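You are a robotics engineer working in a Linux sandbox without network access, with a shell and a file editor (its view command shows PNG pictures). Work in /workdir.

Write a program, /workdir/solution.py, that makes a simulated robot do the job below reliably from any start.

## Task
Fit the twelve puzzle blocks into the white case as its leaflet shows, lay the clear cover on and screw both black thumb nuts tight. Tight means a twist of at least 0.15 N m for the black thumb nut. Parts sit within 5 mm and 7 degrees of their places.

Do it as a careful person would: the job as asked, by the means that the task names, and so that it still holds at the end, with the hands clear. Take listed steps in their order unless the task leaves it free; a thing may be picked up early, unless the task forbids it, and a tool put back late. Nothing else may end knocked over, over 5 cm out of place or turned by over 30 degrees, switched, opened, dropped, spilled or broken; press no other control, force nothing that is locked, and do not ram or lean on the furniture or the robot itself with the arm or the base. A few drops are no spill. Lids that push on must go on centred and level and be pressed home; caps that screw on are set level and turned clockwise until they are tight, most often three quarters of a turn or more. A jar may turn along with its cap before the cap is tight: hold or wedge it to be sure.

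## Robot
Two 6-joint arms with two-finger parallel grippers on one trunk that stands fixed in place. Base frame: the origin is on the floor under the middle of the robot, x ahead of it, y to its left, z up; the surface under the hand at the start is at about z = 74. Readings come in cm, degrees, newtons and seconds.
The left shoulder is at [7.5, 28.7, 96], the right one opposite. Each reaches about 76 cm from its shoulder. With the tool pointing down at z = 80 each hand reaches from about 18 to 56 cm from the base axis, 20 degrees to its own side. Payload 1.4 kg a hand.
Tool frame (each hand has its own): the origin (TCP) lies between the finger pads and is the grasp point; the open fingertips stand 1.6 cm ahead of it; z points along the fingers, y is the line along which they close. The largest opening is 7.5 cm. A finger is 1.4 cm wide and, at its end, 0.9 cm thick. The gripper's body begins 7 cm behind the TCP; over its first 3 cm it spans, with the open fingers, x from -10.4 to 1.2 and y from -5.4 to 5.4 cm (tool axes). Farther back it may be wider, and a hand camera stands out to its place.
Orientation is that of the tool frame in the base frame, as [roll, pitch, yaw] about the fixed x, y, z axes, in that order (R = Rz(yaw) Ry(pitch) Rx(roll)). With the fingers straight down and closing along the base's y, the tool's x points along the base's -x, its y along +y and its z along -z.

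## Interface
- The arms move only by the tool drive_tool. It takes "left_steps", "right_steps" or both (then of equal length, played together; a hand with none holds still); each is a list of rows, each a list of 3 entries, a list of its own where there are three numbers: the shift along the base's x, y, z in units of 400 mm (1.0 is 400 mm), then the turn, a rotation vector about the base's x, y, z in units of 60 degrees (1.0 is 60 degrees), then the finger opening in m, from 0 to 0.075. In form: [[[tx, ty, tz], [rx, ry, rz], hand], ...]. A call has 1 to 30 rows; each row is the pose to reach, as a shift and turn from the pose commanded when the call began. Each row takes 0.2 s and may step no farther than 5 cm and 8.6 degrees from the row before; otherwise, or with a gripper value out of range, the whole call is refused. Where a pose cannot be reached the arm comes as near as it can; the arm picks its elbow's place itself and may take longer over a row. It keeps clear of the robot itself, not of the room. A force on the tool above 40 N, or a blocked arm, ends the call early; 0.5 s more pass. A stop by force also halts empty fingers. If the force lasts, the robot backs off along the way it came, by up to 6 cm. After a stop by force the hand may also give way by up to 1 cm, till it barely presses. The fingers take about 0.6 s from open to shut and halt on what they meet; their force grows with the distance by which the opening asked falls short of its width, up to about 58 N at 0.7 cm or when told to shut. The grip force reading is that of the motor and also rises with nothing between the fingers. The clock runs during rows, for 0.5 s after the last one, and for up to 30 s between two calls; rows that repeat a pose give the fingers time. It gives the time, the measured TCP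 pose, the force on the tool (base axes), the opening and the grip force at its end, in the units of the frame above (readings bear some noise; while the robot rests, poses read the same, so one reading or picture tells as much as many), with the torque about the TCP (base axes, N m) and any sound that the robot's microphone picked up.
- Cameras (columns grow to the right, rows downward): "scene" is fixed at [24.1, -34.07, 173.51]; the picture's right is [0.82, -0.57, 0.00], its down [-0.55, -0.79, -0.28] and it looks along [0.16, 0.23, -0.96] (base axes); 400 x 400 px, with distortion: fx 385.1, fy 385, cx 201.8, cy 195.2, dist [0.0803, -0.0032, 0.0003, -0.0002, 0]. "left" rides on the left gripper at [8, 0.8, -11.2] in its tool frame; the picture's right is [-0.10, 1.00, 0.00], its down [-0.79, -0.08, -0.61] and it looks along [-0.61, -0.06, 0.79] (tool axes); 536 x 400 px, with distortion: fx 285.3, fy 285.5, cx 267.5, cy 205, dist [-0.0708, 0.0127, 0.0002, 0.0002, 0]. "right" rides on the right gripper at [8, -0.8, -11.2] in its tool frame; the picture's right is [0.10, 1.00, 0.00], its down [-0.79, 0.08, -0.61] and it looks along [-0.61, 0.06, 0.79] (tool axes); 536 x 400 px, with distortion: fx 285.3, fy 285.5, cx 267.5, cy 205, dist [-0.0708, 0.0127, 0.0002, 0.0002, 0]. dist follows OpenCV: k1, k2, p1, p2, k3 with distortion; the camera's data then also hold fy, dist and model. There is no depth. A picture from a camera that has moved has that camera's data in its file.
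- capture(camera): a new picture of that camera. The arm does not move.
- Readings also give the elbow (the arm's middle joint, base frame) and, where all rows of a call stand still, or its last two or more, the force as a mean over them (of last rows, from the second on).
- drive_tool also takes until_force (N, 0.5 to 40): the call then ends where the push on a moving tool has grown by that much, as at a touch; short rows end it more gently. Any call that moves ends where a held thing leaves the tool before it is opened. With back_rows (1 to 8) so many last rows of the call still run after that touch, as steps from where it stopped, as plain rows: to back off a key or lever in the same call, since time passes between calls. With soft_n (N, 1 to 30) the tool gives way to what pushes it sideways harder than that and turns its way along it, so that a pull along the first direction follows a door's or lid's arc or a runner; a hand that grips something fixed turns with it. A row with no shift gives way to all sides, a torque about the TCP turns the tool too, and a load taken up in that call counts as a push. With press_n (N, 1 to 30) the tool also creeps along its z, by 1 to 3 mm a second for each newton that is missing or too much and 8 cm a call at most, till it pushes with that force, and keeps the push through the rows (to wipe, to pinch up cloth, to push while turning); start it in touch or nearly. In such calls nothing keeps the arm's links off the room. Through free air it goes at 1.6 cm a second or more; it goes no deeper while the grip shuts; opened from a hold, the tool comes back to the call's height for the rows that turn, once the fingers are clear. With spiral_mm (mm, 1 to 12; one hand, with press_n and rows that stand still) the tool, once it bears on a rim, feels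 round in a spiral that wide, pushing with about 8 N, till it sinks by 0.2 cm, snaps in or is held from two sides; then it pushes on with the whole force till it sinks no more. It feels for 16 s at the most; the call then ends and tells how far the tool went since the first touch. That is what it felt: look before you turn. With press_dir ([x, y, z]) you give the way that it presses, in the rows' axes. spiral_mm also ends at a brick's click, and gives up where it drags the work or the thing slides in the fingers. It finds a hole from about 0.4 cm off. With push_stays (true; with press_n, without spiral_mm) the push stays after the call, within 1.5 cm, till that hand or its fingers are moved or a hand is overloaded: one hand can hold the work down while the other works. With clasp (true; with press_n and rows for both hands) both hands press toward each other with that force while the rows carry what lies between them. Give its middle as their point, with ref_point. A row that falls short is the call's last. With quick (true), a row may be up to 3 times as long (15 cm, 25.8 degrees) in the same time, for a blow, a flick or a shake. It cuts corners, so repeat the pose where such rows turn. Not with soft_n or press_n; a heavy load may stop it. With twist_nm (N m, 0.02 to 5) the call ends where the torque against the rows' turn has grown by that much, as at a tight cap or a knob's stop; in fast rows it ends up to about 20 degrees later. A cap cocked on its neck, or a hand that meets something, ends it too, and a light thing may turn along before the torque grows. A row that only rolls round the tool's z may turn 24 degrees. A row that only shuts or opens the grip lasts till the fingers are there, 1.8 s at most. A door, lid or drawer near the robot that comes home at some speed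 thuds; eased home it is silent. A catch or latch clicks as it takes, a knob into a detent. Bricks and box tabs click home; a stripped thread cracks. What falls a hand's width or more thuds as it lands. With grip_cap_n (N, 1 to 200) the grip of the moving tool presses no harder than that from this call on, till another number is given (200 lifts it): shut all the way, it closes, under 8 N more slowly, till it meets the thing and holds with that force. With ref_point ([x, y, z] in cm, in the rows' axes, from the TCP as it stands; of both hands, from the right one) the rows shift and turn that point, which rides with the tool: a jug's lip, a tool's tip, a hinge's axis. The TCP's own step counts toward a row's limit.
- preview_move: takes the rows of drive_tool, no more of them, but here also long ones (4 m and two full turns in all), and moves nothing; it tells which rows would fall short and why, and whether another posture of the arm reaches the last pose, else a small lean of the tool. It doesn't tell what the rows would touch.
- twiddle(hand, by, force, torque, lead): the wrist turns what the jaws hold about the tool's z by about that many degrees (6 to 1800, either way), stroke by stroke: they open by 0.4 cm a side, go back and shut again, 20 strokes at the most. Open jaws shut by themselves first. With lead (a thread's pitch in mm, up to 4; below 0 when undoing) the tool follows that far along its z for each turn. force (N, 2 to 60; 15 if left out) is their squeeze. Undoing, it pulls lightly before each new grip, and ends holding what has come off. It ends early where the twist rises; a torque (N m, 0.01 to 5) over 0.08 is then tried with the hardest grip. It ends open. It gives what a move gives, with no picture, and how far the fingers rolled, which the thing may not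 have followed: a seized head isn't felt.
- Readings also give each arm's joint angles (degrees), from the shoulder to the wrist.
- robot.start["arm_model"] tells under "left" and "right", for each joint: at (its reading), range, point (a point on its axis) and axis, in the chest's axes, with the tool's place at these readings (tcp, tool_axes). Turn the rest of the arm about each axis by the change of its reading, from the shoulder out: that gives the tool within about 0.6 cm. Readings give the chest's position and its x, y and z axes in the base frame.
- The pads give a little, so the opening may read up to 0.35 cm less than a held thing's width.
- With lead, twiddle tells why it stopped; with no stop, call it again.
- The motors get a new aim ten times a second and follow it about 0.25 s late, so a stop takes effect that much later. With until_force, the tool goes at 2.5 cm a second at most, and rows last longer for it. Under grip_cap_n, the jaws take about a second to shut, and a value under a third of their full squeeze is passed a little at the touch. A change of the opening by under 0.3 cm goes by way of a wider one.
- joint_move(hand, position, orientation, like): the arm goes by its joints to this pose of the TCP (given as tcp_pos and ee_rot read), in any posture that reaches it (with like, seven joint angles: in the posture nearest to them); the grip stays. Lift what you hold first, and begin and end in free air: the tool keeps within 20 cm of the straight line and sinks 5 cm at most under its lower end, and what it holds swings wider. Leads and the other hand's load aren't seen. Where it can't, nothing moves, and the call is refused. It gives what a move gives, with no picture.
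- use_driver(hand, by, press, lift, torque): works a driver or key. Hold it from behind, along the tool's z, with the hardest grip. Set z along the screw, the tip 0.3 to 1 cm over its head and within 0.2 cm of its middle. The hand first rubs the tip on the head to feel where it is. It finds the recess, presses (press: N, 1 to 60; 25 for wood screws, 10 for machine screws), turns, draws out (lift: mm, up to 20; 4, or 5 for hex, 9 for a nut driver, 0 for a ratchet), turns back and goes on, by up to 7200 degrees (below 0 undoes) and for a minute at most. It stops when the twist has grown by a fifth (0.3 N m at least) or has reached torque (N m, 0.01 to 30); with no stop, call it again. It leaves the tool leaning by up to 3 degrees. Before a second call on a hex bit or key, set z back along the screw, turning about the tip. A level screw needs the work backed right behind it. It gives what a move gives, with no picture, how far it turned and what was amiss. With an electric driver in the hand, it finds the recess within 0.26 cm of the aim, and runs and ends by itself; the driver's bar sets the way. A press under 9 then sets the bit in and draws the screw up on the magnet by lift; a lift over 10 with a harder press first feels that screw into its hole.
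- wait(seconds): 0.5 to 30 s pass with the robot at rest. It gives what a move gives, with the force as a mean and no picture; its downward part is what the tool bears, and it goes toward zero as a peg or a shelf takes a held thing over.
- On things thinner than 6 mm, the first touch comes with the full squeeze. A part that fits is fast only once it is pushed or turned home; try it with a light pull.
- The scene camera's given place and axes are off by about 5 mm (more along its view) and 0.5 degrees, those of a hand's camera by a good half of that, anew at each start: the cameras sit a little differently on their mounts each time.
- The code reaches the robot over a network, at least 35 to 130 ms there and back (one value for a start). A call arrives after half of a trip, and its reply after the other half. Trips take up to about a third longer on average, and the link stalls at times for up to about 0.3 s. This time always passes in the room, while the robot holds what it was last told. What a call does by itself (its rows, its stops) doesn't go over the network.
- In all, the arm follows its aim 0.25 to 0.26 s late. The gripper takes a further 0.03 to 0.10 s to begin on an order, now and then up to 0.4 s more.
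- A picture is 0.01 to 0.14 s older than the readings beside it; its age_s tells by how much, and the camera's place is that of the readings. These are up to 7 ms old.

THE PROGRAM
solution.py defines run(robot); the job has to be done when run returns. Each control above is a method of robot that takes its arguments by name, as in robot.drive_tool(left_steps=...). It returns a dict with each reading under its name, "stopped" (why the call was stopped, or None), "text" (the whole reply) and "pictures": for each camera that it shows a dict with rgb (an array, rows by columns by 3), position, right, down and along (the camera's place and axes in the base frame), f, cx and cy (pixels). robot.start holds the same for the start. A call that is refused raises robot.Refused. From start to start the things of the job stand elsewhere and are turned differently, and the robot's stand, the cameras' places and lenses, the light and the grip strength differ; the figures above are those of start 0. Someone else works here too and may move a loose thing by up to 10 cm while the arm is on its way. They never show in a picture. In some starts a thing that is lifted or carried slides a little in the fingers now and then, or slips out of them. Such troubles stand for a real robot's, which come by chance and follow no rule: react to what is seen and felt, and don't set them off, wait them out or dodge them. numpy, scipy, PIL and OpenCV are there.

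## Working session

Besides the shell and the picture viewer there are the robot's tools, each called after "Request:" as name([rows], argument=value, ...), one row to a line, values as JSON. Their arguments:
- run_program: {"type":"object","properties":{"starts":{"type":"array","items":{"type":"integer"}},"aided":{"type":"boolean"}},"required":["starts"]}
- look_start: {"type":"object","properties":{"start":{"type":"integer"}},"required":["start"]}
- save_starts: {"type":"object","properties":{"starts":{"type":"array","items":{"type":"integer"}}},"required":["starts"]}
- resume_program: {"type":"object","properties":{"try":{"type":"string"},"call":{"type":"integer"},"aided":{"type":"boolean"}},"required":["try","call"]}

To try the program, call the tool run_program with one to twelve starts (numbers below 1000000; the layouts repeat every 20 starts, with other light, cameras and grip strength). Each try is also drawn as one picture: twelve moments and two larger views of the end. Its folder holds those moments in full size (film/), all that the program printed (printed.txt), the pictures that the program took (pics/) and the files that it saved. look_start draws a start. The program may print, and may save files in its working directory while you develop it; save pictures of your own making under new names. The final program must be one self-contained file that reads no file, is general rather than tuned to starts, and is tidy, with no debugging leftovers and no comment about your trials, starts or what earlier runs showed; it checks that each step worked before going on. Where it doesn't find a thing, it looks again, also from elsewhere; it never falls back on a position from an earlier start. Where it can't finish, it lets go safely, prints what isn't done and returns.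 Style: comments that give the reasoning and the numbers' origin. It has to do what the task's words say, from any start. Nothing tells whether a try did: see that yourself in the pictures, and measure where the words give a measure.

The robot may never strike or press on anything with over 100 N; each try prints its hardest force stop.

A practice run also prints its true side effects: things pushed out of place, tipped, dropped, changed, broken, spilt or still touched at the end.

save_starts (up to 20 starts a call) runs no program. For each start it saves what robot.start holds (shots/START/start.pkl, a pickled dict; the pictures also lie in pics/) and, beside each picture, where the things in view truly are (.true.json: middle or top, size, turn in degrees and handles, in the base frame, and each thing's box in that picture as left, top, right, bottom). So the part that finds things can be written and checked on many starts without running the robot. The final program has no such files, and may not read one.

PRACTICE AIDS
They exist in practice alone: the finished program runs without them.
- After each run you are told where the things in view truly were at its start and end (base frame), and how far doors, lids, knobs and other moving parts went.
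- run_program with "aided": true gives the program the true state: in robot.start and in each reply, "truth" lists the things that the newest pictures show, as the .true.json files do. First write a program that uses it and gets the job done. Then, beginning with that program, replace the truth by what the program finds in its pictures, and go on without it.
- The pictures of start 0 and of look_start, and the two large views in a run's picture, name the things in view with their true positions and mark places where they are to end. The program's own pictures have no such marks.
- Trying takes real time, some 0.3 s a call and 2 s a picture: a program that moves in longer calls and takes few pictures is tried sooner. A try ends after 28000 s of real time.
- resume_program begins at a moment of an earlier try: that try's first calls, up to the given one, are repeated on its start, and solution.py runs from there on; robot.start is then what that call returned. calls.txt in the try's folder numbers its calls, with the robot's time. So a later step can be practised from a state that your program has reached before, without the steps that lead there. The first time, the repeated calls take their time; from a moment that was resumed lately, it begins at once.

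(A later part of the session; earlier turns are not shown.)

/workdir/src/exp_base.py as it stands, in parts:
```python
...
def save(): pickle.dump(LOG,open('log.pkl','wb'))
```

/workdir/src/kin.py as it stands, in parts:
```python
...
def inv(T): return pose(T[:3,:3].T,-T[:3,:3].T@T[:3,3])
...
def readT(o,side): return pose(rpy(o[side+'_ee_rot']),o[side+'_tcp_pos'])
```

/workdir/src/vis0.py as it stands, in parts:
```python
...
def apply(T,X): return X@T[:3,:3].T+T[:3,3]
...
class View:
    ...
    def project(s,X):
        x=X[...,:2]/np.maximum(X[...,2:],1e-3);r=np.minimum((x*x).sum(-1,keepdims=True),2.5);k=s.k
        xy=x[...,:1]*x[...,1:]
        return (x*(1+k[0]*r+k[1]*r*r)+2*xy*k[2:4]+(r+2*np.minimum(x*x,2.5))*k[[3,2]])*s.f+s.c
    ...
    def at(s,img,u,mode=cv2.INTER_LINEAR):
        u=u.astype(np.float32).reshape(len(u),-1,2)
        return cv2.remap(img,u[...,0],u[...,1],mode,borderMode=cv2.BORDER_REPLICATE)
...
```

```bash
cd /workdir; cat src/vis0.py; cat src/exp2.py; cat tr.py mont.py
```

```text
import cv2
from scipy.ndimage import gaussian_filter1d
CELL,HIGH,INSET,LOW=1.6,1.8,0.075,0.22
LAYOUT=['IPPYYYYVVV','IPPXYLLLLV','IPXXXFZZLV','ITWXFFFZUU','ITWWNNFZZU','TTTWWNNNUU']
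RED,YELLOW,GREEN,BLUE,WHITE,BLACK,BENCH=range(7)
COLOUR=dict(I=RED,Y=RED,F=RED,U=RED,L=YELLOW,T=YELLOW,N=YELLOW,P=GREEN,Z=GREEN,W=GREEN,X=BLUE,V=BLUE)
NOMINAL=np.array([[190,50,38],[200,160,30],[75,145,35],[35,85,165],[200,197,192],[40,40,40],[185,168,143]],float)
def twist(v): return pose(Rot.from_rotvec(v[3:]).as_matrix(),v[:3])
def untwist(T): return np.r_[T[:3,3],Rot.from_matrix(T[:3,:3]).as_rotvec()]
def apply(T,X): return X@T[:3,:3].T+T[:3,3]
def ring(P,z):
    A=np.c_[P,np.full(len(P),z)];return np.stack([A,np.roll(A,-1,0)],1)
def rect(x0,x1,y0,y1): return np.array([[x0,y0],[x1,y0],[x1,y1],[x0,y1]],float)
class Shape:
    def __init__(s,boxes,edges,colour):
        s.boxes=np.array(boxes,float);s.edges=np.array(edges,float);s.colour=colour
def block(n):
    cells=np.array([[c-4.5,2.5-r] for r in range(6) for c in range(10) if LAYOUT[r][c]==n])
    mid=(cells.min(0)+cells.max(0))/2;cells=cells-mid
    has=lambda p:bool((np.abs(cells-p).sum(1)<.1).any())
    steps={}
    for c in cells:
        for d in np.array([[1,0],[0,1],[-1,0],[0,-1]]):
            if not has(c+d):
                t=np.array([-d[1],d[0]]);steps[tuple(c+d/2-t/2)]=t
    p=np.array(min(steps));P=[];last=np.array([0,-1])
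    for _ in steps:
        t=steps[tuple(p)]
        if (t!=last).any(): P.append(p*CELL+INSET*np.array([-t[1]-last[1],t[0]+last[0]]))
        p=p+t;last=t
    P=np.array(P)
    R=[(a,b) for a in cells for b in cells if (a<=b).all() and sum(((cells>=a)&(cells<=b)).all(1))==np.prod(b-a+1)]
    R=[(a,b) for a,b in R if sum((c<=a).all() and (d>=b).all() for c,d in R)==1]
    h=CELL/2-INSET
    S=Shape([[[*(a*CELL-h),LOW],[*(b*CELL+h),HIGH]] for a,b in R],np.r_[ring(P,HIGH),ring(P,LOW)],COLOUR[n])
    S.outline=P;S.cells=cells*CELL;S.home=mid*CELL
    return S
BLOCKS={n:block(n) for n in COLOUR}
G0=dict(ox=10.97,oy=5.56,ix=8.04,iy=4.84,floor=.5,wall=1.4,b0=9.1,b1=10.77,by=3.95,boss=2.45)
def case(g):
    ox,oy,ix,iy,floor,wall,b0,b1,by,boss=[g[k] for k in G0]
    B=[[[-ox,-oy,0],[ox,oy,floor]],[[-ox,-oy,0],[ox,-iy,wall]],[[-ox,iy,0],[ox,oy,wall]],[[-ox,-oy,0],[-ix,oy,wall]],[[ix,-oy,0],[ox,oy,wall]],[[b0,-by,0],[b1,by,boss]],[[-b1,-by,0],[-b0,by,boss]]]
    return Shape(B,np.r_[ring(rect(-ox,ox,-oy,oy),wall),ring(rect(-ix,ix,-iy,iy),wall),ring(rect(b0,b1,-by,by),boss),ring(rect(-b1,-b0,-by,by),boss)],WHITE)
CASE=case(G0)
class View:
    def __init__(s,pic):
        s.rgb=pic['rgb'].astype(np.float32);s.h,s.w=s.rgb.shape[:2]
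        s.f=np.array([pic['f'],pic['fy']]);s.c=np.array([pic['cx'],pic['cy']]);s.k=np.array(pic['dist'],float)
        u,_,vt=np.linalg.svd(np.c_[pic['right'],pic['down'],pic['along']])
        s.read=pose(u@vt,pic['position'])
        hsv=cv2.cvtColor(cv2.GaussianBlur(s.rgb,(0,0),.7)/255,cv2.COLOR_RGB2HSV)
        hue=(hsv[...,0]+30)%360-30
        s.label=np.full((s.h,s.w),BENCH,np.uint8)
        s.label[hsv[...,2]<.3]=BLACK
        vivid=(hsv[...,1]>.52)&(hsv[...,2]*hsv[...,1]>.09)
        for k,(a,b) in enumerate([(-15,20),(30,62),(78,130),(195,240)]): s.label[vivid&(hue>a)&(hue<b)]=k
        s.tint=NOMINAL.copy()
        for k in range(4):
            m=cv2.erode((s.label==k).astype(np.uint8),np.ones((5,5)))>0
            if m.sum()>100: s.tint[k]=np.median(s.rgb[m],0)
    def project(s,X):
        x=X[...,:2]/np.maximum(X[...,2:],1e-3);r=np.minimum((x*x).sum(-1,keepdims=True),2.5);k=s.k
        xy=x[...,:1]*x[...,1:]
        return (x*(1+k[0]*r+k[1]*r*r)+2*xy*k[2:4]+(r+2*np.minimum(x*x,2.5))*k[[3,2]])*s.f+s.c
    def rays(s,u):
        x=(u-s.c)/s.f;one=np.ones(x.shape[:-1]+(1,))
        for _ in range(6): x=x+(u-s.project(np.concatenate([x,one],-1)))/s.f
        return np.concatenate([x,one],-1)
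    def at(s,img,u,mode=cv2.INTER_LINEAR):
        u=u.astype(np.float32).reshape(len(u),-1,2)
        return cv2.remap(img,u[...,0],u[...,1],mode,borderMode=cv2.BORDER_REPLICATE)
def cast(bodies,D):
    """bodies: list of (shape, camera-from-body). Returns depth, body index, face axis."""
    depth=np.full(len(D),1e4);who=np.full(len(D),-1);axis=np.full(len(D),2)
    for i,(S,T) in enumerate(bodies):
        o=-T[:3,3]@T[:3,:3];d=D@T[:3,:3];d=1/np.where(np.abs(d)<1e-9,1e-9,d)
        a,b=(S.boxes[:,0].min(0)-o)*d,(S.boxes[:,1].max(0)-o)*d
        idx=np.nonzero(np.minimum(a,b).max(1)<=np.maximum(a,b).min(1))[0];d=d[idx]
        for lo,hi in S.boxes:
            a,b=(lo-o)*d,(hi-o)*d;near=np.minimum(a,b);t=near.max(1)
            m=(t<=np.maximum(a,b).min(1))&(t>0)&(t<depth[idx]-1e-6)
            j=idx[m];depth[j]=t[m];who[j]=i;axis[j]=near[m].argmax(1)
    return depth,who,axis
def edge_points(view,bodies,step=4,side=2.2):
    B,X,Tn,E=[],[],[],[]
    for i,(S,T) in enumerate(bodies):
        P=apply(T,S.edges)
        L=np.linalg.norm(S.edges[:,1]-S.edges[:,0],axis=1)
        px=view.f[0]/np.maximum(P[...,2].mean(1),6)
        full=(P[...,2].min(1)>2)
        npx=np.where(full,np.minimum(np.linalg.norm(np.diff(view.project(P),axis=1)[:,0],axis=1),3*L*px),L*px)
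        n=np.where(npx>6,np.ceil((npx-5)/step),0).astype(int)
        e=np.repeat(np.arange(len(n)),n);k=np.arange(len(e))-np.repeat(np.cumsum(n)-n,n)
        f=(2.5+(k+.5)/n[e]*(npx[e]-5))/npx[e]
        d=S.edges[e,1]-S.edges[e,0]
        X.append(S.edges[e,0]+d*f[:,None]);Tn.append(d/L[e,None]);B.append(np.full(len(e),i));E.append(e)
    B,X,Tn,E=map(np.concatenate,(B,X,Tn,E))
    Ts=np.array([T for _,T in bodies])[B]
    C=np.einsum('nij,nj->ni',Ts[:,:3,:3],X)+Ts[:,:3,3];u=view.project(C)
    m=(C[:,2]>4)&(u>4).all(1)&(u<[view.w-5,view.h-5]).all(1)
    B,X,Tn,Ts,C,u,E=[a[m] for a in(B,X,Tn,Ts,C,u,E)]
    t=view.project(C+.01*np.einsum('nij,nj->ni',Ts[:,:3,:3],Tn))-u;t/=np.linalg.norm(t,axis=1,keepdims=True)+1e-12
    n=np.c_[-t[:,1],t[:,0]];N=len(u)
    depth,who,axis=[a.reshape(3,N) for a in cast(bodies,np.r_[C/C[:,2:],view.rays(np.r_[u+side*n,u-side*n])])]
    seen=depth[0]>C[:,2]-.02
    own=(who[1:]==B)&(np.abs(depth[1:]-C[:,2])<C[:,2]*.05)
    top=own&(axis[1:]==2)
    top&=np.where(top.all(0),np.abs(depth[1:]-C[:,2])==np.abs(depth[1:]-C[:,2]).min(0),True)
    flip=np.where(top.any(0),top[1],own[1]&~own[0])   # make +n point into the face that owns the edge
    n[flip]*=-1;k=np.arange(N);o=np.where(flip,1,2)
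    other,far=who[o,k],depth[o,k]
    colours=np.array([S.colour for S,_ in bodies]+[BENCH]);ci,co=colours[B],colours[other]
    seen&=own.any(0)&((other==B)|(far>C[:,2]-.02))
    seen&=np.where((ci==co)|(ci==WHITE),top.any(0),True)
    return {k:v[seen] for k,v in dict(body=B,X=X,u=u,n=n,ci=ci,co=co,edge=E,C=C).items()}
def measure(view,p,reach):
    u,n,ci,co=p['u'],p['n'],p['ci'],p['co']
    s=np.arange(-reach-3,reach+3.01,.5);t=np.c_[n[:,1],-n[:,0]]
    U=u[:,None]+s[None,:,None]*n[:,None]
    prof=sum(view.at(view.rgb,U+k*t[:,None]) for k in(-1.2,0,1.2))/3
    lab=view.at(view.label,U,cv2.INTER_NEAREST)
    a,b=view.tint[ci],view.tint[co];b=b/np.linalg.norm(b,axis=1,keepdims=True)
    w=a-(a*b).sum(1,keepdims=True)*b
    w[ci==co]=a[ci==co];w[ci==WHITE]=np.where((co==BLUE)[ci==WHITE,None],[1,0,0],[0,0,1]);w[ci==BLACK]=-1
    w/=np.linalg.norm(w,axis=1,keepdims=True)
    g=gaussian_filter1d(np.einsum('nsc,nc->ns',prof,w),1.2,axis=1,order=1)*2
    k=np.arange(5,len(s)-5);G=g[:,k]
    inn,out=lab[:,k+5],lab[:,k-5]
    want=np.where(ci==WHITE,BENCH,ci)[:,None]
    good=(G>=g[:,k-1])&(G>g[:,k+1])&(G>2.5)&(inn==want)&((out!=BLACK)|(ci==WHITE)[:,None]&(lab[:,np.maximum(k-12,0)]!=BLACK))
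    good&=np.where((ci==co)[:,None],out==want,np.where(((ci<4)|(co<4))[:,None],out!=want,out>=4))
    score=np.where(good,np.abs(G)**.5*np.exp(-.5*(s[k]/reach)**2),0)
    j=score.argmax(1);i=np.arange(len(u));found=score[i,j]>0;j=k[j]
    g0,g1,g2=g[i,j-1],g[i,j],g[i,j+1]
    d=s[j]+.25*np.clip((g0-g2)/np.minimum(g0-2*g1+g2,-1e-6),-1,1)
    return d,found*np.minimum(g1/8,1).clip(0)
def jac(view,C,n):
    return np.stack([((view.project(C+e)-view.project(C-e))*n).sum(1)/.02 for e in np.eye(3)*.01],1)
def draw(view,bodies,scale=2,pts=True):
    im=cv2.resize(view.rgb,None,fx=scale,fy=scale,interpolation=cv2.INTER_CUBIC).clip(0,255).astype(np.uint8)
    p=edge_points(view,bodies,2);d,w=measure(view,p,2)
    for u,ww,dd in zip(p['u'],w,d):
        x,y=np.round((u+.5)*scale-.5).astype(int);im[y,x]=(255,0,255) if ww==0 else (0,255,255) if abs(dd)<.7 else (0,0,0)
    return im[::-1,::-1]
def run(robot):
    t0=time.time()
    tr={t['name']:t for t in robot.start['truth']}
    c=np.array(tr['puzzle case']['centre']);c[2]=74
    A={s:Arm(robot,s) for s in('left','right')}
    park={'left':pose(DOWN,[22,24,96]),'right':pose(DOWN,[22,-32,96])}
    rng=np.random.default_rng(int(c[0]*10))
    for s in A: A[s].go(park[s])
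    for s,m in(('left',1),('right',-1)):
        a=A[s];n=0
        while n<22:
            p=c+([rng.uniform(-4,6),m*rng.uniform(-6,10),rng.uniform(6.5,10)] if n<12 else [rng.uniform(-3,16),m*rng.uniform(14,24),rng.uniform(6,16)])
            az=np.degrees(np.arctan2(*(p-BASE[s])[1::-1]))
            T=pose(Rz(az+rng.uniform(-100,100))@Ry(-rng.uniform(-5,25))@DOWN,p)
            if not ok(s,T): continue
            up=pose(T[:3,:3],p+[0,0,3])
            if not ok(s,up): continue
            a.go(up);a.go(T,hold=1,g=rng.choice([0.075,0.03,0.015]));a.cap('v');n+=1
            if n==3:
                q=ik(s,T);d=np.sign(ik(s,T)-ik(s,up));
                for k in range(8):
                    off=rng.uniform(-1,1,6)*1.5
                    Ts=[fk(s,q-d*1.5+off),fk(s,q-d*1.5),fk(s,q-d*1.5),fk(s,q-d*1.5)]+[fk(s,q-d*1.5*f) for f in(.8,.6,.4,.25,.1,0)]
                    a.send(Ts,'rep')
                a.cap('rep')
                for k in range(8):
                    off=rng.uniform(-1,1,6)*1.5
                    Ts=[fk(s,q+off)]*2
                    for amp in(1.1,-1,.9,-.8,.7,-.6,.5,-.4,.3,-.2): Ts+=[fk(s,q+amp*np.array([.45,1,1,1,.8,.8]))]*2
                    a.send(Ts+[T],'dither')
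                a.cap('dither')
            a.go(up)
        a.go(park[s])
    save();print('real',time.time()-t0, t0)
import json,pickle
def truth(s):
    T={}
    for c in ['scene','left','right']:
        for t in json.load(open(f'/workdir/shots/{s}/pics/000_{c}.true.json'))['things']:
            n=t['name'].replace(' puzzle block','')
            if 'nut' in n:
                T.setdefault('nuts',[])
                if not any(q['centre']==t['centre'] for q in T['nuts']): T['nuts'].append(t)
            else: T[n]=t
    return T
import sys,glob
from PIL import Image,ImageDraw
def mont(files,out,cols=3,rot=True,scale=1.0):
    w,h=int(536*scale),int(400*scale)
    W=Image.new('RGB',(w*cols,h*((len(files)+cols-1)//cols)))
    for i,n in enumerate(files):
        im=Image.open(n).convert('RGB')
        if rot and 'scene' not in n: im=im.rotate(180)
        im=im.resize((int(im.width*h/im.height),h),Image.LANCZOS)
        ImageDraw.Draw(im).text((4,4),n.split('/')[-1],fill=(255,255,0))
        W.paste(im,((i%cols)*w,(i//cols)*h))
    W.save(out)
if __name__=='__main__':
    mont(sys.argv[3:],'/workdir/v/a.png',int(sys.argv[1]),True,float(sys.argv[2]))
```

```bash
cd /workdir; cat an4.py an5b.py an7.py
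```

```text
exec(open('src/kin.py').read());exec(open('src/vis0.py').read())
import pickle,glob,time
from PIL import Image
from tr import truth
np.set_printoptions(precision=2,suppress=True,linewidth=200)
NAMES=dict(straight='I',squat='P',branched='Y',corner='V',elbow='L',cross='X',forked='F',zigzag='Z',arch='U',hammer='T',stair='W',stepped='N')
def world(L,s):
    W={}
    ts=[t for e in L if e['kind']=='pic' and e['truth'] for t in e['truth']]
    for t in ts:
        n=t['name'].replace(' puzzle block','')
        if n in NAMES: W[NAMES[n]]=pose(Rz(t['yaw']),[*t['centre'][:2],74])
        if n=='puzzle case': W['case']=pose(Rz(t['yaw']),[*t['centre'][:2],74])
    return W
def shape(n): return CASE if n=='case' else BLOCKS[n]
def silhouette(view,S,T,img,val,pad=0):
    for lo,hi in S.boxes:
        P=apply(T,np.array([[x,y,z] for x in(lo[0],hi[0]) for y in(lo[1],hi[1]) for z in(lo[2],hi[2])]))
        if P[:,2].min()<3: continue
        cv2.fillConvexPoly(img,cv2.convexHull(np.round(view.project(P)+pad).astype(np.int32)),val)
def coarse(view,cam,W,pad=50):
    best=(-1e9,)
    for roll in(-4,0,4):
        c=cam@pose(Rz(roll),[0,0,0]);sc=0
        for k in range(5):
            img=np.zeros((view.h+2*pad,view.w+2*pad),np.float32)
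            for n,T in W.items():
                if shape(n).colour==k: silhouette(view,shape(n),inv(c)@T,img,1,pad)
            obs=np.where(view.label==k,1,np.where(view.label==BLACK,0,-.5)).astype(np.float32)
            if k==4:
                sat=1-view.rgb.min(2)/view.rgb.max(2).clip(1)
                obs=(np.where(view.label==BLACK,0,np.clip((.16-sat)/.05,-1,1))*.1).astype(np.float32)
            sc=sc+cv2.matchTemplate(img[::2,::2].copy(),obs[::2,::2].copy(),cv2.TM_CCORR)
        _,v,_,loc=cv2.minMaxLoc(sc)
        if v>best[0]: best=(v,c,np.array(loc)*2-pad)
    _,c,d=best
    return c@twist(np.array([0,0,0,-d[1]/300,d[0]/300,0]))
def fitcam(view,cam,W,reaches,sig=(1,1,1,.05,.05,.05)):
    c0=cam
    for reach in reaches:
        bodies=[(shape(n),inv(cam)@T) for n,T in W.items()]
        p=edge_points(view,bodies);d,w=measure(view,p,reach)
        Jx=jac(view,p['C'],p['n']);J=-np.c_[Jx,np.cross(p['C'],Jx)]
        x=np.zeros(6);e=untwist(inv(c0)@cam);P=np.diag(1/np.array(sig)**2)
        for it in range(6):
            r=d-J@x;ww=w/(1+(r/(reach*(.6 if it<3 else .3)))**2)**2/(reach*reach)
            x=np.linalg.solve(J.T@(ww[:,None]*J)+P,J.T@(ww*d)-P@e)
        cam=cam@twist(x)
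    return cam,((np.abs(r)<1.5)&(w>0)).sum(),len(r)
if __name__=='__main__':
  out={}
  for d in sorted(glob.glob('runs/006_*')):
    s=int(d.split('start')[1]);L=pickle.load(open(d+'/log.pkl','rb'));W=world(L,s);ims=[];t0=time.time();res=[]
    for e in L:
        if e['kind']!='pic': continue
        v=View(e['pic']);cam=coarse(v,v.read,W)
        cam,a,b=fitcam(v,cam,W,[20,14,10,7,5,4,3,2,2])
        res.append(dict(side=e['side'],pic=e['pic'],cam=cam,q=readq(e['o'],e['side']),cmd=e['cmd'],good=a,n=b,tag=e['tag'],o=e['o']))
        if s==0:
            E=cam@inv(v.read);T=readT(e['o'],e['side'])
            print(e['side'],res[-1]['q'],a,b,'dp',(E@T-T)[:3,3],'dr',np.degrees(untwist(E)[3:]))
            if len(res) in(1,7,17,40): ims.append(draw(v,[(shape(n),inv(cam)@T) for n,T in W.items()]))
    print(s,time.time()-t0,[round(r['good']/r['n'],1) for r in res]);out[s]=(W,res)
    if s==0: Image.fromarray(np.vstack([np.hstack(ims[:2]),np.hstack(ims[2:])])).save('v/a.png')
  pickle.dump(out,open('fit6.pkl','wb'))
exec(open('an4.py').read().split("if __name__")[0])
import scipy.sparse as sp
out=pickle.load(open('fit6b.pkl','rb'))
GK=[k for k in G0 if k!='floor']
def ba(W,res,g,iters=(3,3,2,2),free=True):
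    global CASE
    names=list(W);nv=len(res);V=[View(r['pic']) for r in res];W0=dict(W)
    no=6*nv;ng=no+3*len(names);N=ng+len(GK)+4+8
    extra=np.zeros(12)
    for reach in iters:
        CASE=case(g);dE=[(case({**g,k:g[k]+1}).edges-CASE.edges).mean(1) for k in GK]
        Js,ds,ws,cls=[],[],[],[]
        for i,(v,r) in enumerate(zip(V,res)):
            bodies=[(shape(n),inv(r['cam'])@W[n]) for n in names]
            p=edge_points(v,bodies);d,w=measure(v,p,reach);m=w>0;p={k:a[m] for k,a in p.items()};d=d[m];w=w[m]
            Jx=jac(v,p['C'],p['n']);J=np.zeros((len(d),N));J[:,6*i:6*i+6]=-np.c_[Jx,np.cross(p['C'],Jx)]
            Jo=np.einsum('ni,nij->nj',Jx,np.array([T[:3,:3] for _,T in bodies])[p['body']]);k=np.arange(len(d))
            for a,col in enumerate([Jo[:,0],Jo[:,1],np.cross(p['X'],Jo)[:,2]]): J[k,no+3*p['body']+a]=col
            isc=p['ci']==WHITE
            for a,D in enumerate(dE): J[isc,ng+a]=(D[p['edge'][isc]]*Jo[isc]).sum(1)
            b=ng+len(GK);sil=~isc&(p['ci']!=p['co'])
            J[:,b]=sil;J[:,b+1]=~isc&~sil
            J[:,b+2]=np.where(~isc,Jo[:,2]*p['X'][:,2]/HIGH,0)
            s=4+(4 if r['side']=='right' else 0)
            if free:
                J[:,b+s]=((p['u']-v.c)*p['n']).sum(1)/100;J[:,b+s+1:b+s+3]=p['n']
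            Js.append(sp.csr_matrix(J));ds.append(d);ws.append(w);cls.append(np.where(isc,2,np.where(sil,0,1)))
        J=sp.vstack(Js);d,w,cls=map(np.concatenate,(ds,ws,cls))
        P=np.r_[np.tile([1,1,1,100,100,100],nv),np.tile([1000,1000,1e4],len(names)),np.ones(len(GK)+12)*1e9]
        e=np.zeros(N)
        for k,n in enumerate(names): e[no+3*k:no+3*k+3]=untwist(inv(W0[n])@W[n])[[0,1,5]]
        x=np.zeros(N)
        for it in range(5):
            r=d-J@x;ww=w/(1+(r/(reach*.4))**2)**2
            x=np.linalg.solve((J.T@sp.diags(ww)@J).toarray()+np.diag(P),J.T@(ww*d)-P*e)
        for i,q in enumerate(res): q['cam']=q['cam']@twist(x[6*i:6*i+6])
        for k,n in enumerate(names): a=x[no+3*k:];W[n]=W[n]@twist(np.array([a[0],a[1],0,0,0,a[2]]))
        g={**g,**{k:g[k]+x[ng+a] for a,k in enumerate(GK)}}
    print(np.array([g[k] for k in GK]),'bias',x[ng+len(GK):][:3],'intr',x[ng+len(GK)+4:],'mad',np.array([np.median(np.abs(r[cls==c]))*1.48 for c in range(3)]))
    return g
if __name__=='__main__':
    print(GK)
    g=dict(G0)
    for s,(W,res) in out.items():
        ba(W,res,g,free=False)
    pickle.dump(out,open('fit6c.pkl','wb'))
exec(open('an4.py').read().split("if __name__")[0])
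from scipy.optimize import least_squares
out=pickle.load(open('fit6c.pkl','rb'))
def torque(q):
    a1,a2,a3=np.radians([q[1],q[1]+q[2]-BEND,q[1]+q[2]+q[3]])
    return np.sin([a1,a2,a3])
for s,(W,res) in out.items():
  for side in('left','right'):
    R=[r for r in res if r['side']==side and r['good']/r['n']>.45]
    Xs=[inv(readT(r['o'],side))@View(r['pic']).read for r in R]
    X=Xs[0]@twist(np.mean([untwist(inv(Xs[0])@x) for x in Xs],0))
    if s==0: print(np.array2string(X,precision=4),np.degrees(Rot.from_matrix(X[:3,:3]).as_euler('xyz')))
    Q=[ik(side,View(r['pic']).read@inv(X)) for r in R]
    S=[np.clip((ik(side,r['cmd'])-q)/.3,-1,1) for r,q in zip(R,Q)]
    def f(x,mode):
        e=[]
        for r,q,sg in zip(R,Q,S):
            d=x[:6].copy();t=torque(q)
            if mode>0: d[1]+=x[12]*t[0]+x[13]*t[1];d[2]+=x[14]*t[1];d[3]+=x[15]*t[2]
            if mode>1: d+=x[22:28]*sg
            B=twist(x[16:22]) if mode>0 else np.eye(4)
            B=pose(np.eye(3),BASE[side])@B@pose(np.eye(3),-BASE[side])
            T=B@fk(side,q+d)@twist(x[6:12]);Tt=r['cam']@inv(X)
            e.append(np.r_[(Tt-T)[:3,3]*10,np.degrees(untwist(Tt@inv(T))[3:])*3])
        return np.array(e)
    pri=np.r_[[3]*6,[.3]*3,[.01]*3,[2]*4,[.3]*3,[.01]*3,[.5]*6]
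    o=''
    for mode in range(3):
        x=least_squares(lambda x:np.r_[f(x,mode).ravel(),x/pri*.5],np.zeros(28),loss='soft_l1').x
        e=f(x,mode);sd=1.48*np.median(np.abs(e),0)
        print(s,side[0],mode,'mm',sd[:3],'deg',sd[3:]/3,'dq',x[:6],'mount',x[6:9]*10,np.degrees(x[9:12]),*(['g',x[12:16]] if mode==1 else ['bl',x[22:]] if mode==2 else []))
```

View /workdir/start0/pics/000_scene.png

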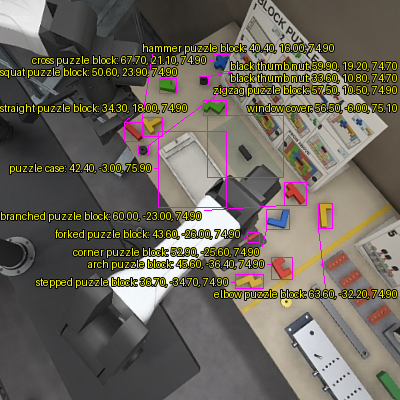

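```bash
cd /workdir; ls start0/pics runs/006_start0/pics | head -70; python3 mont.py 3 1 runs/006_start0/pics/*_left.png 2>/dev/null; ls runs/006_start0; python3 mont.py 3 1 $(ls runs/006_start0/pics/*_left.png | sed -n '2p;4p;9p;15p;18p;22p'); cat shots/0/pics/000_scene.true.json | head -c 3000
```

```text
runs/006_start0/pics:
000_left.json
000_left.png
000_right.json
000_right.png
000_scene.json
000_scene.png
006_left.json
006_left.png
011_left.json
011_left.png
015_left.json
015_left.png
028_left.json
028_left.png
045_left.json
045_left.png
049_left.json
049_left.png
054_left.json
054_left.png
059_left.json
059_left.png
063_left.json
063_left.png
068_left.json
068_left.png
072_left.json
072_left.png
077_left.json
077_left.png
082_left.json
082_left.png
086_left.json
086_left.png
091_left.json
091_left.png
096_left.json
096_left.png
100_left.json
100_left.png
105_left.json
105_left.png
110_left.json
110_left.png
114_left.json
114_left.png
118_left.json
118_left.png
123_left.json
123_left.png
127_left.json
127_left.png
132_left.json
132_left.png
138_right.json
138_right.png
142_right.json
142_right.png
147_right.json
147_right.png
158_right.json
158_right.png
170_right.json
170_right.png
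174_right.json
174_right.png
180_right.json
180_right.png
184_right.json
calls.txt
film
film.png
log.pkl
pics
printed.txt
solution.py
{"time_s": 0.0, "things": [{"name": "puzzle case", "centre": [42.4, -3.0, 75.9], "size": [22.0, 11.1, 3.9], "yaw": -90.0, "tilt": 0, "foot_top_z": [74.0, 77.9], "box": [158, 131, 226, 207]}, {"name": "straight puzzle block", "centre": [34.3, 18.0, 74.9], "size": [1.5, 7.9, 1.8], "yaw": -169.0, "tilt": 0, "foot_top_z": [74.0, 75.8], "box": [124, 122, 143, 141]}, {"name": "squat puzzle block", "centre": [50.6, 23.9, 74.9], "size": [3.1, 4.7, 1.8], "yaw": 44.0, "tilt": 0, "foot_top_z": [74.0, 75.8], "box": [159, 78, 176, 93]}, {"name": "branched puzzle block", "centre": [60.0, -23.0, 74.9], "size": [6.3, 3.1, 1.8], "yaw": -90.0, "tilt": 0, "foot_top_z": [74.0, 75.8], "box": [284, 182, 306, 205]}, {"name": "corner puzzle block", "centre": [52.9, -25.6, 74.9], "size": [4.7, 4.7, 1.8], "yaw": -140.0, "tilt": 0, "foot_top_z": [74.0, 75.8], "box": [266, 209, 289, 229]}, {"name": "elbow puzzle block", "centre": [63.6, -32.2, 74.9], "size": [6.3, 3.1, 1.8], "yaw": 55.0, "tilt": 0, "foot_top_z": [74.0, 75.8], "box": [318, 203, 332, 228]}, {"name": "cross puzzle block", "centre": [67.7, 21.1, 74.9], "size": [4.7, 4.7, 1.8], "yaw": -7.0, "tilt": 0, "foot_top_z": [74.0, 75.8], "box": [213, 54, 229, 71]}, {"name": "forked puzzle block", "centre": [43.6, -26.0, 74.9], "size": [4.7, 4.7, 1.8], "yaw": -97.0, "tilt": 0, "foot_top_z": [74.0, 75.8], "box": [247, 232, 259, 242]}, {"name": "zigzag puzzle block", "centre": [57.5, 10.5, 74.9], "size": [4.7, 4.7, 1.8], "yaw": 19.0, "tilt": 0, "foot_top_z": [74.0, 75.8], "box": [203, 100, 226, 115]}, {"name": "arch puzzle block", "centre": [45.6, -36.4, 74.9], "size": [3.1, 4.7, 1.8], "yaw": 175.0, "tilt": 0, "foot_top_z":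 [74.0, 75.8], "box": [271, 257, 292, 279]}, {"name": "hammer puzzle block", "centre": [40.4, 16.0, 74.9], "size": [4.7, 4.7, 1.8], "yaw": -91.0, "tilt": 0, "foot_top_z": [74.0, 75.8], "box": [142, 117, 162, 136]}, {"name": "stair puzzle block", "centre": [36.2, 27.3, 74.9], "size": [4.7, 4.7, 1.8], "yaw": 60.0, "tilt": 0, "foot_top_z": [74.0, 75.8]}, {"name": "stepped puzzle block", "centre": [36.7, -34.7, 74.9], "size": [6.3, 3.1, 1.8], "yaw": 168.0, "tilt": 0, "foot_top_z": [74.0, 75.8], "box": [235, 274, 263, 288]}, {"name": "window cover", "centre": [56.5, -6.0, 75.1], "size": [22.0, 10.8, 2.2], "yaw": -90.0, "tilt": 0, "foot_top_z": [74.0, 76.2], "box": [207, 115, 283, 177]}, {"name": "black thumb nut", "centre": [33.6, 10.8, 74.7], "size": [2.6, 2.6, 1.5], "yaw": 175.0, "tilt": 0, "foot_top_z": [74.0, 75.5], "box": [138, 145, 148, 155]}, {"name": "black thumb nut", "centre": [59.9, 19.2, 74.7], "size": [2.6, 2.6, 1.5], "yaw": -135.0, "tilt": 0, "foot_top_z": [74.0, 75.5], "box": [199, 76, 208, 85]}]}
```

View /workdir/v/a.png

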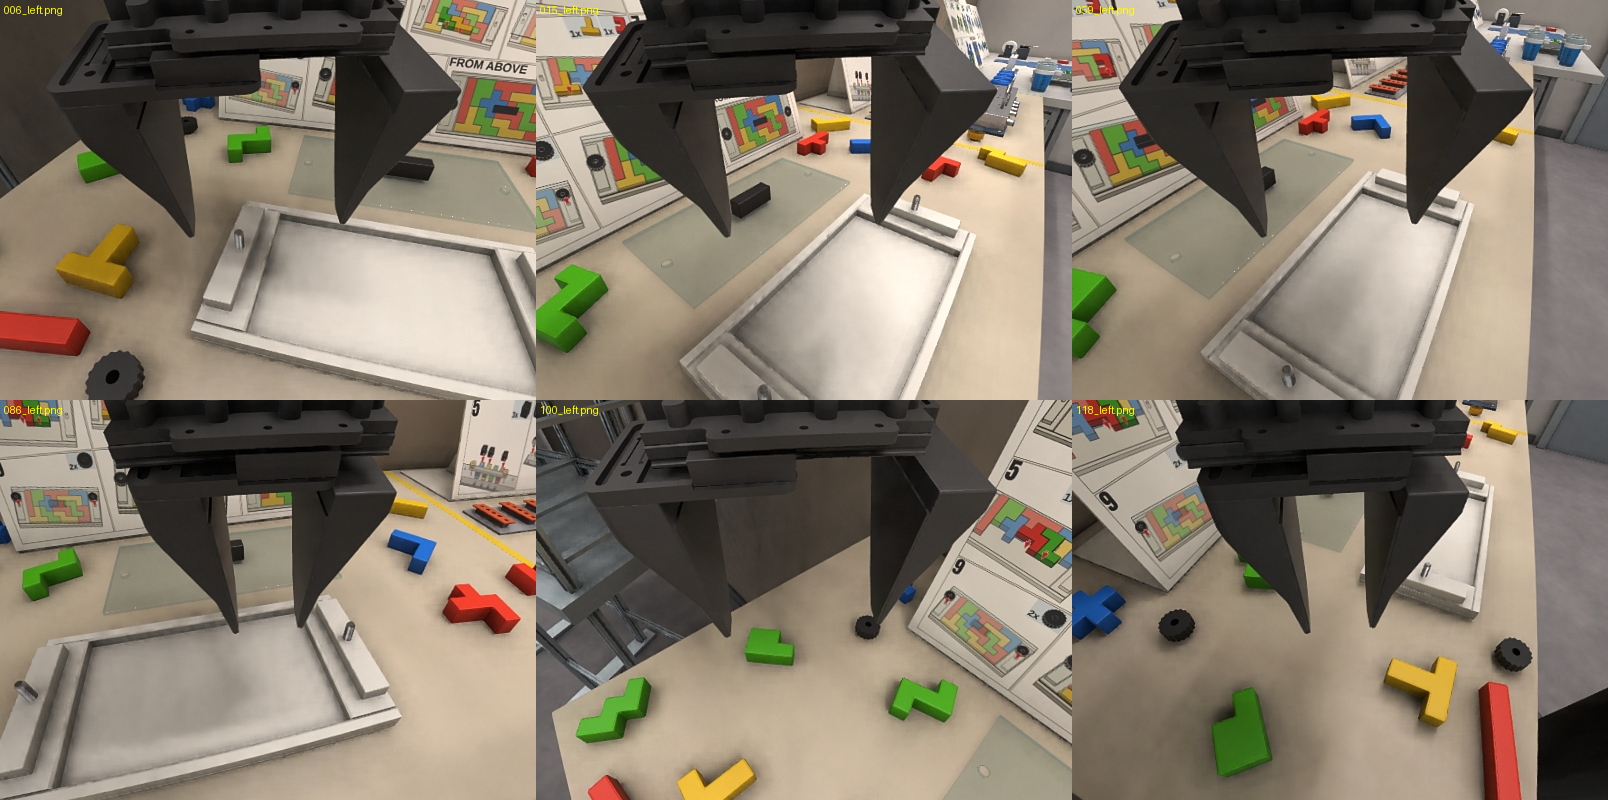

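```bash
cd /workdir; python3 -c "import mujoco" ; cat > an8.py <<'E'
import pickle,numpy as np,cv2
from PIL import Image
out=pickle.load(open('fit6c.pkl','rb'))
W,res=out[0]
ims=[]
for side in('left','right'):
  for w in(7.5,3,1.5):
    R=[r for r in res if r['side']==side and abs(r['o'][side+'_grip_width']-w)<.3]
    print(side,w,len(R),[r['o'][side+'_grip_width'] for r in R])
    a=np.percentile([r['pic']['rgb'] for r in R],70,axis=0)
    a=(a/255)**.6*255
    ims.append(cv2.resize(a[140:400,70:470][::-1,::-1].astype(np.uint8),None,fx=1.6,fy=1.6,interpolation=cv2.INTER_CUBIC))
Image.fromarray(np.vstack([np.hstack(ims[:3]),np.hstack(ims[3:])])).save('v/a.png')
E
python3 an8.py
```

```text
left 7.5 10 [7.5, 7.5, 7.5, 7.5, 7.5, 7.5, 7.5, 7.48, 7.48, 7.48]
left 3 9 [3.01, 3.0, 3.0, 3.0, 3.01, 2.97, 3.05, 3.05, 3.03]
left 1.5 5 [1.49, 1.49, 1.5, 1.47, 1.54]
right 7.5 8 [7.51, 7.51, 7.44, 7.44, 7.45, 7.48, 7.46, 7.52]
right 3 9 [3.0, 3.0, 3.07, 3.04, 3.04, 3.06, 3.06, 2.98, 2.98]
right 1.5 7 [1.52, 1.52, 1.52, 1.52, 1.53, 1.55, 1.52]
```

View /workdir/v/a.png

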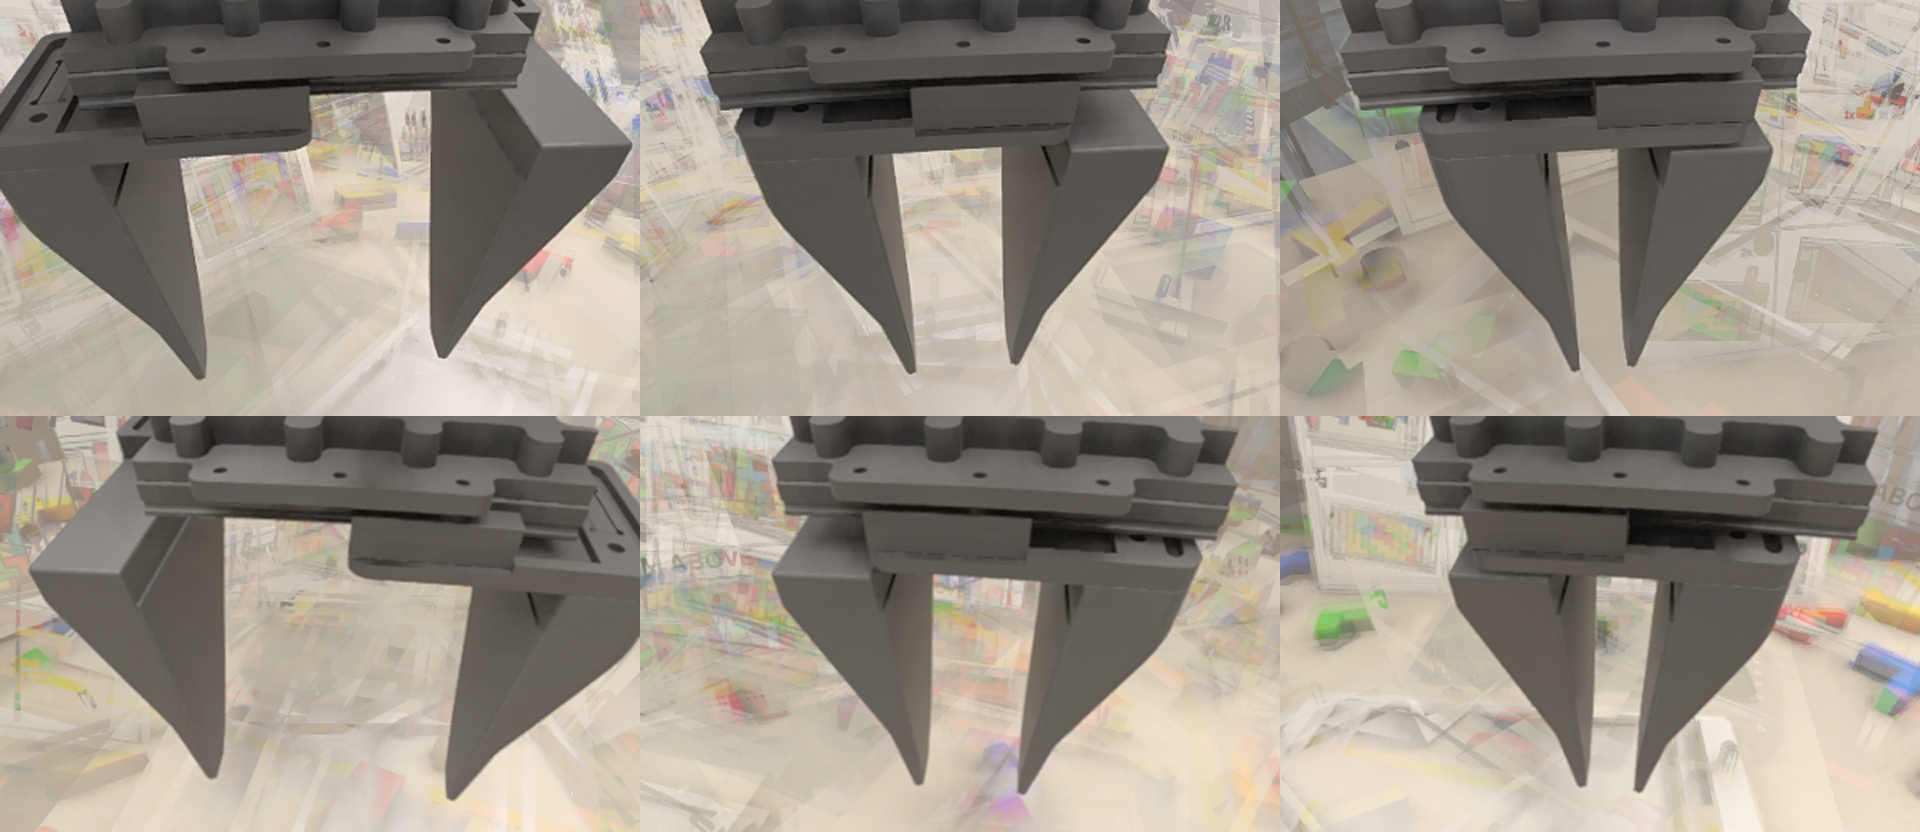

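```bash
cd /workdir; cat > an8.py <<'E'
exec(open('an4.py').read().split("if __name__")[0])
out=pickle.load(open('fit6c.pkl','rb'))
ims=[]
for s in (0,1,3,6):
 W,res=out[s]
 for side in('left','right'):
    R=[r for r in res if r['side']==side and abs(r['o'][side+'_grip_width']-7.5)<.3]
    a=np.percentile([r['pic']['rgb'] for r in R],70,axis=0)
    a=((a/255)**.6*255).astype(np.float32)
    v=View(R[0]['pic']);X=inv(readT(R[0]['o'],side))@v.read
    if s==0: print(X)
    xs,zs=np.meshgrid(np.arange(-5,3,.025),np.arange(-7,3,.025))
    for y in(-3.75,3.75):
        u=v.project(apply(inv(X),np.stack([xs,xs*0+y,zs],-1)))
        im=v.at(a,u).astype(np.uint8)
        im[::40,::4]=(255,0,0);im[::4,::40]=(255,0,0);im[280]=(0,0,255);im[:,200]=(0,0,255)
        ims.append(im)
Image.fromarray(np.vstack([np.hstack(ims[:4]),np.hstack(ims[4:8]),np.hstack(ims[8:12])])).save('v/a.png')
E
python3 an8.py
```

```text
[[ -0.1   -0.79  -0.61   7.92]
 [  1.    -0.08  -0.06   0.77]
 [ -0.    -0.61   0.79 -11.21]
 [  0.     0.     0.     1.  ]]
[[  0.1   -0.79  -0.61   8.  ]
 [  1.     0.08   0.06  -0.76]
 [ -0.    -0.61   0.79 -11.08]
 [  0.     0.     0.     1.  ]]
```

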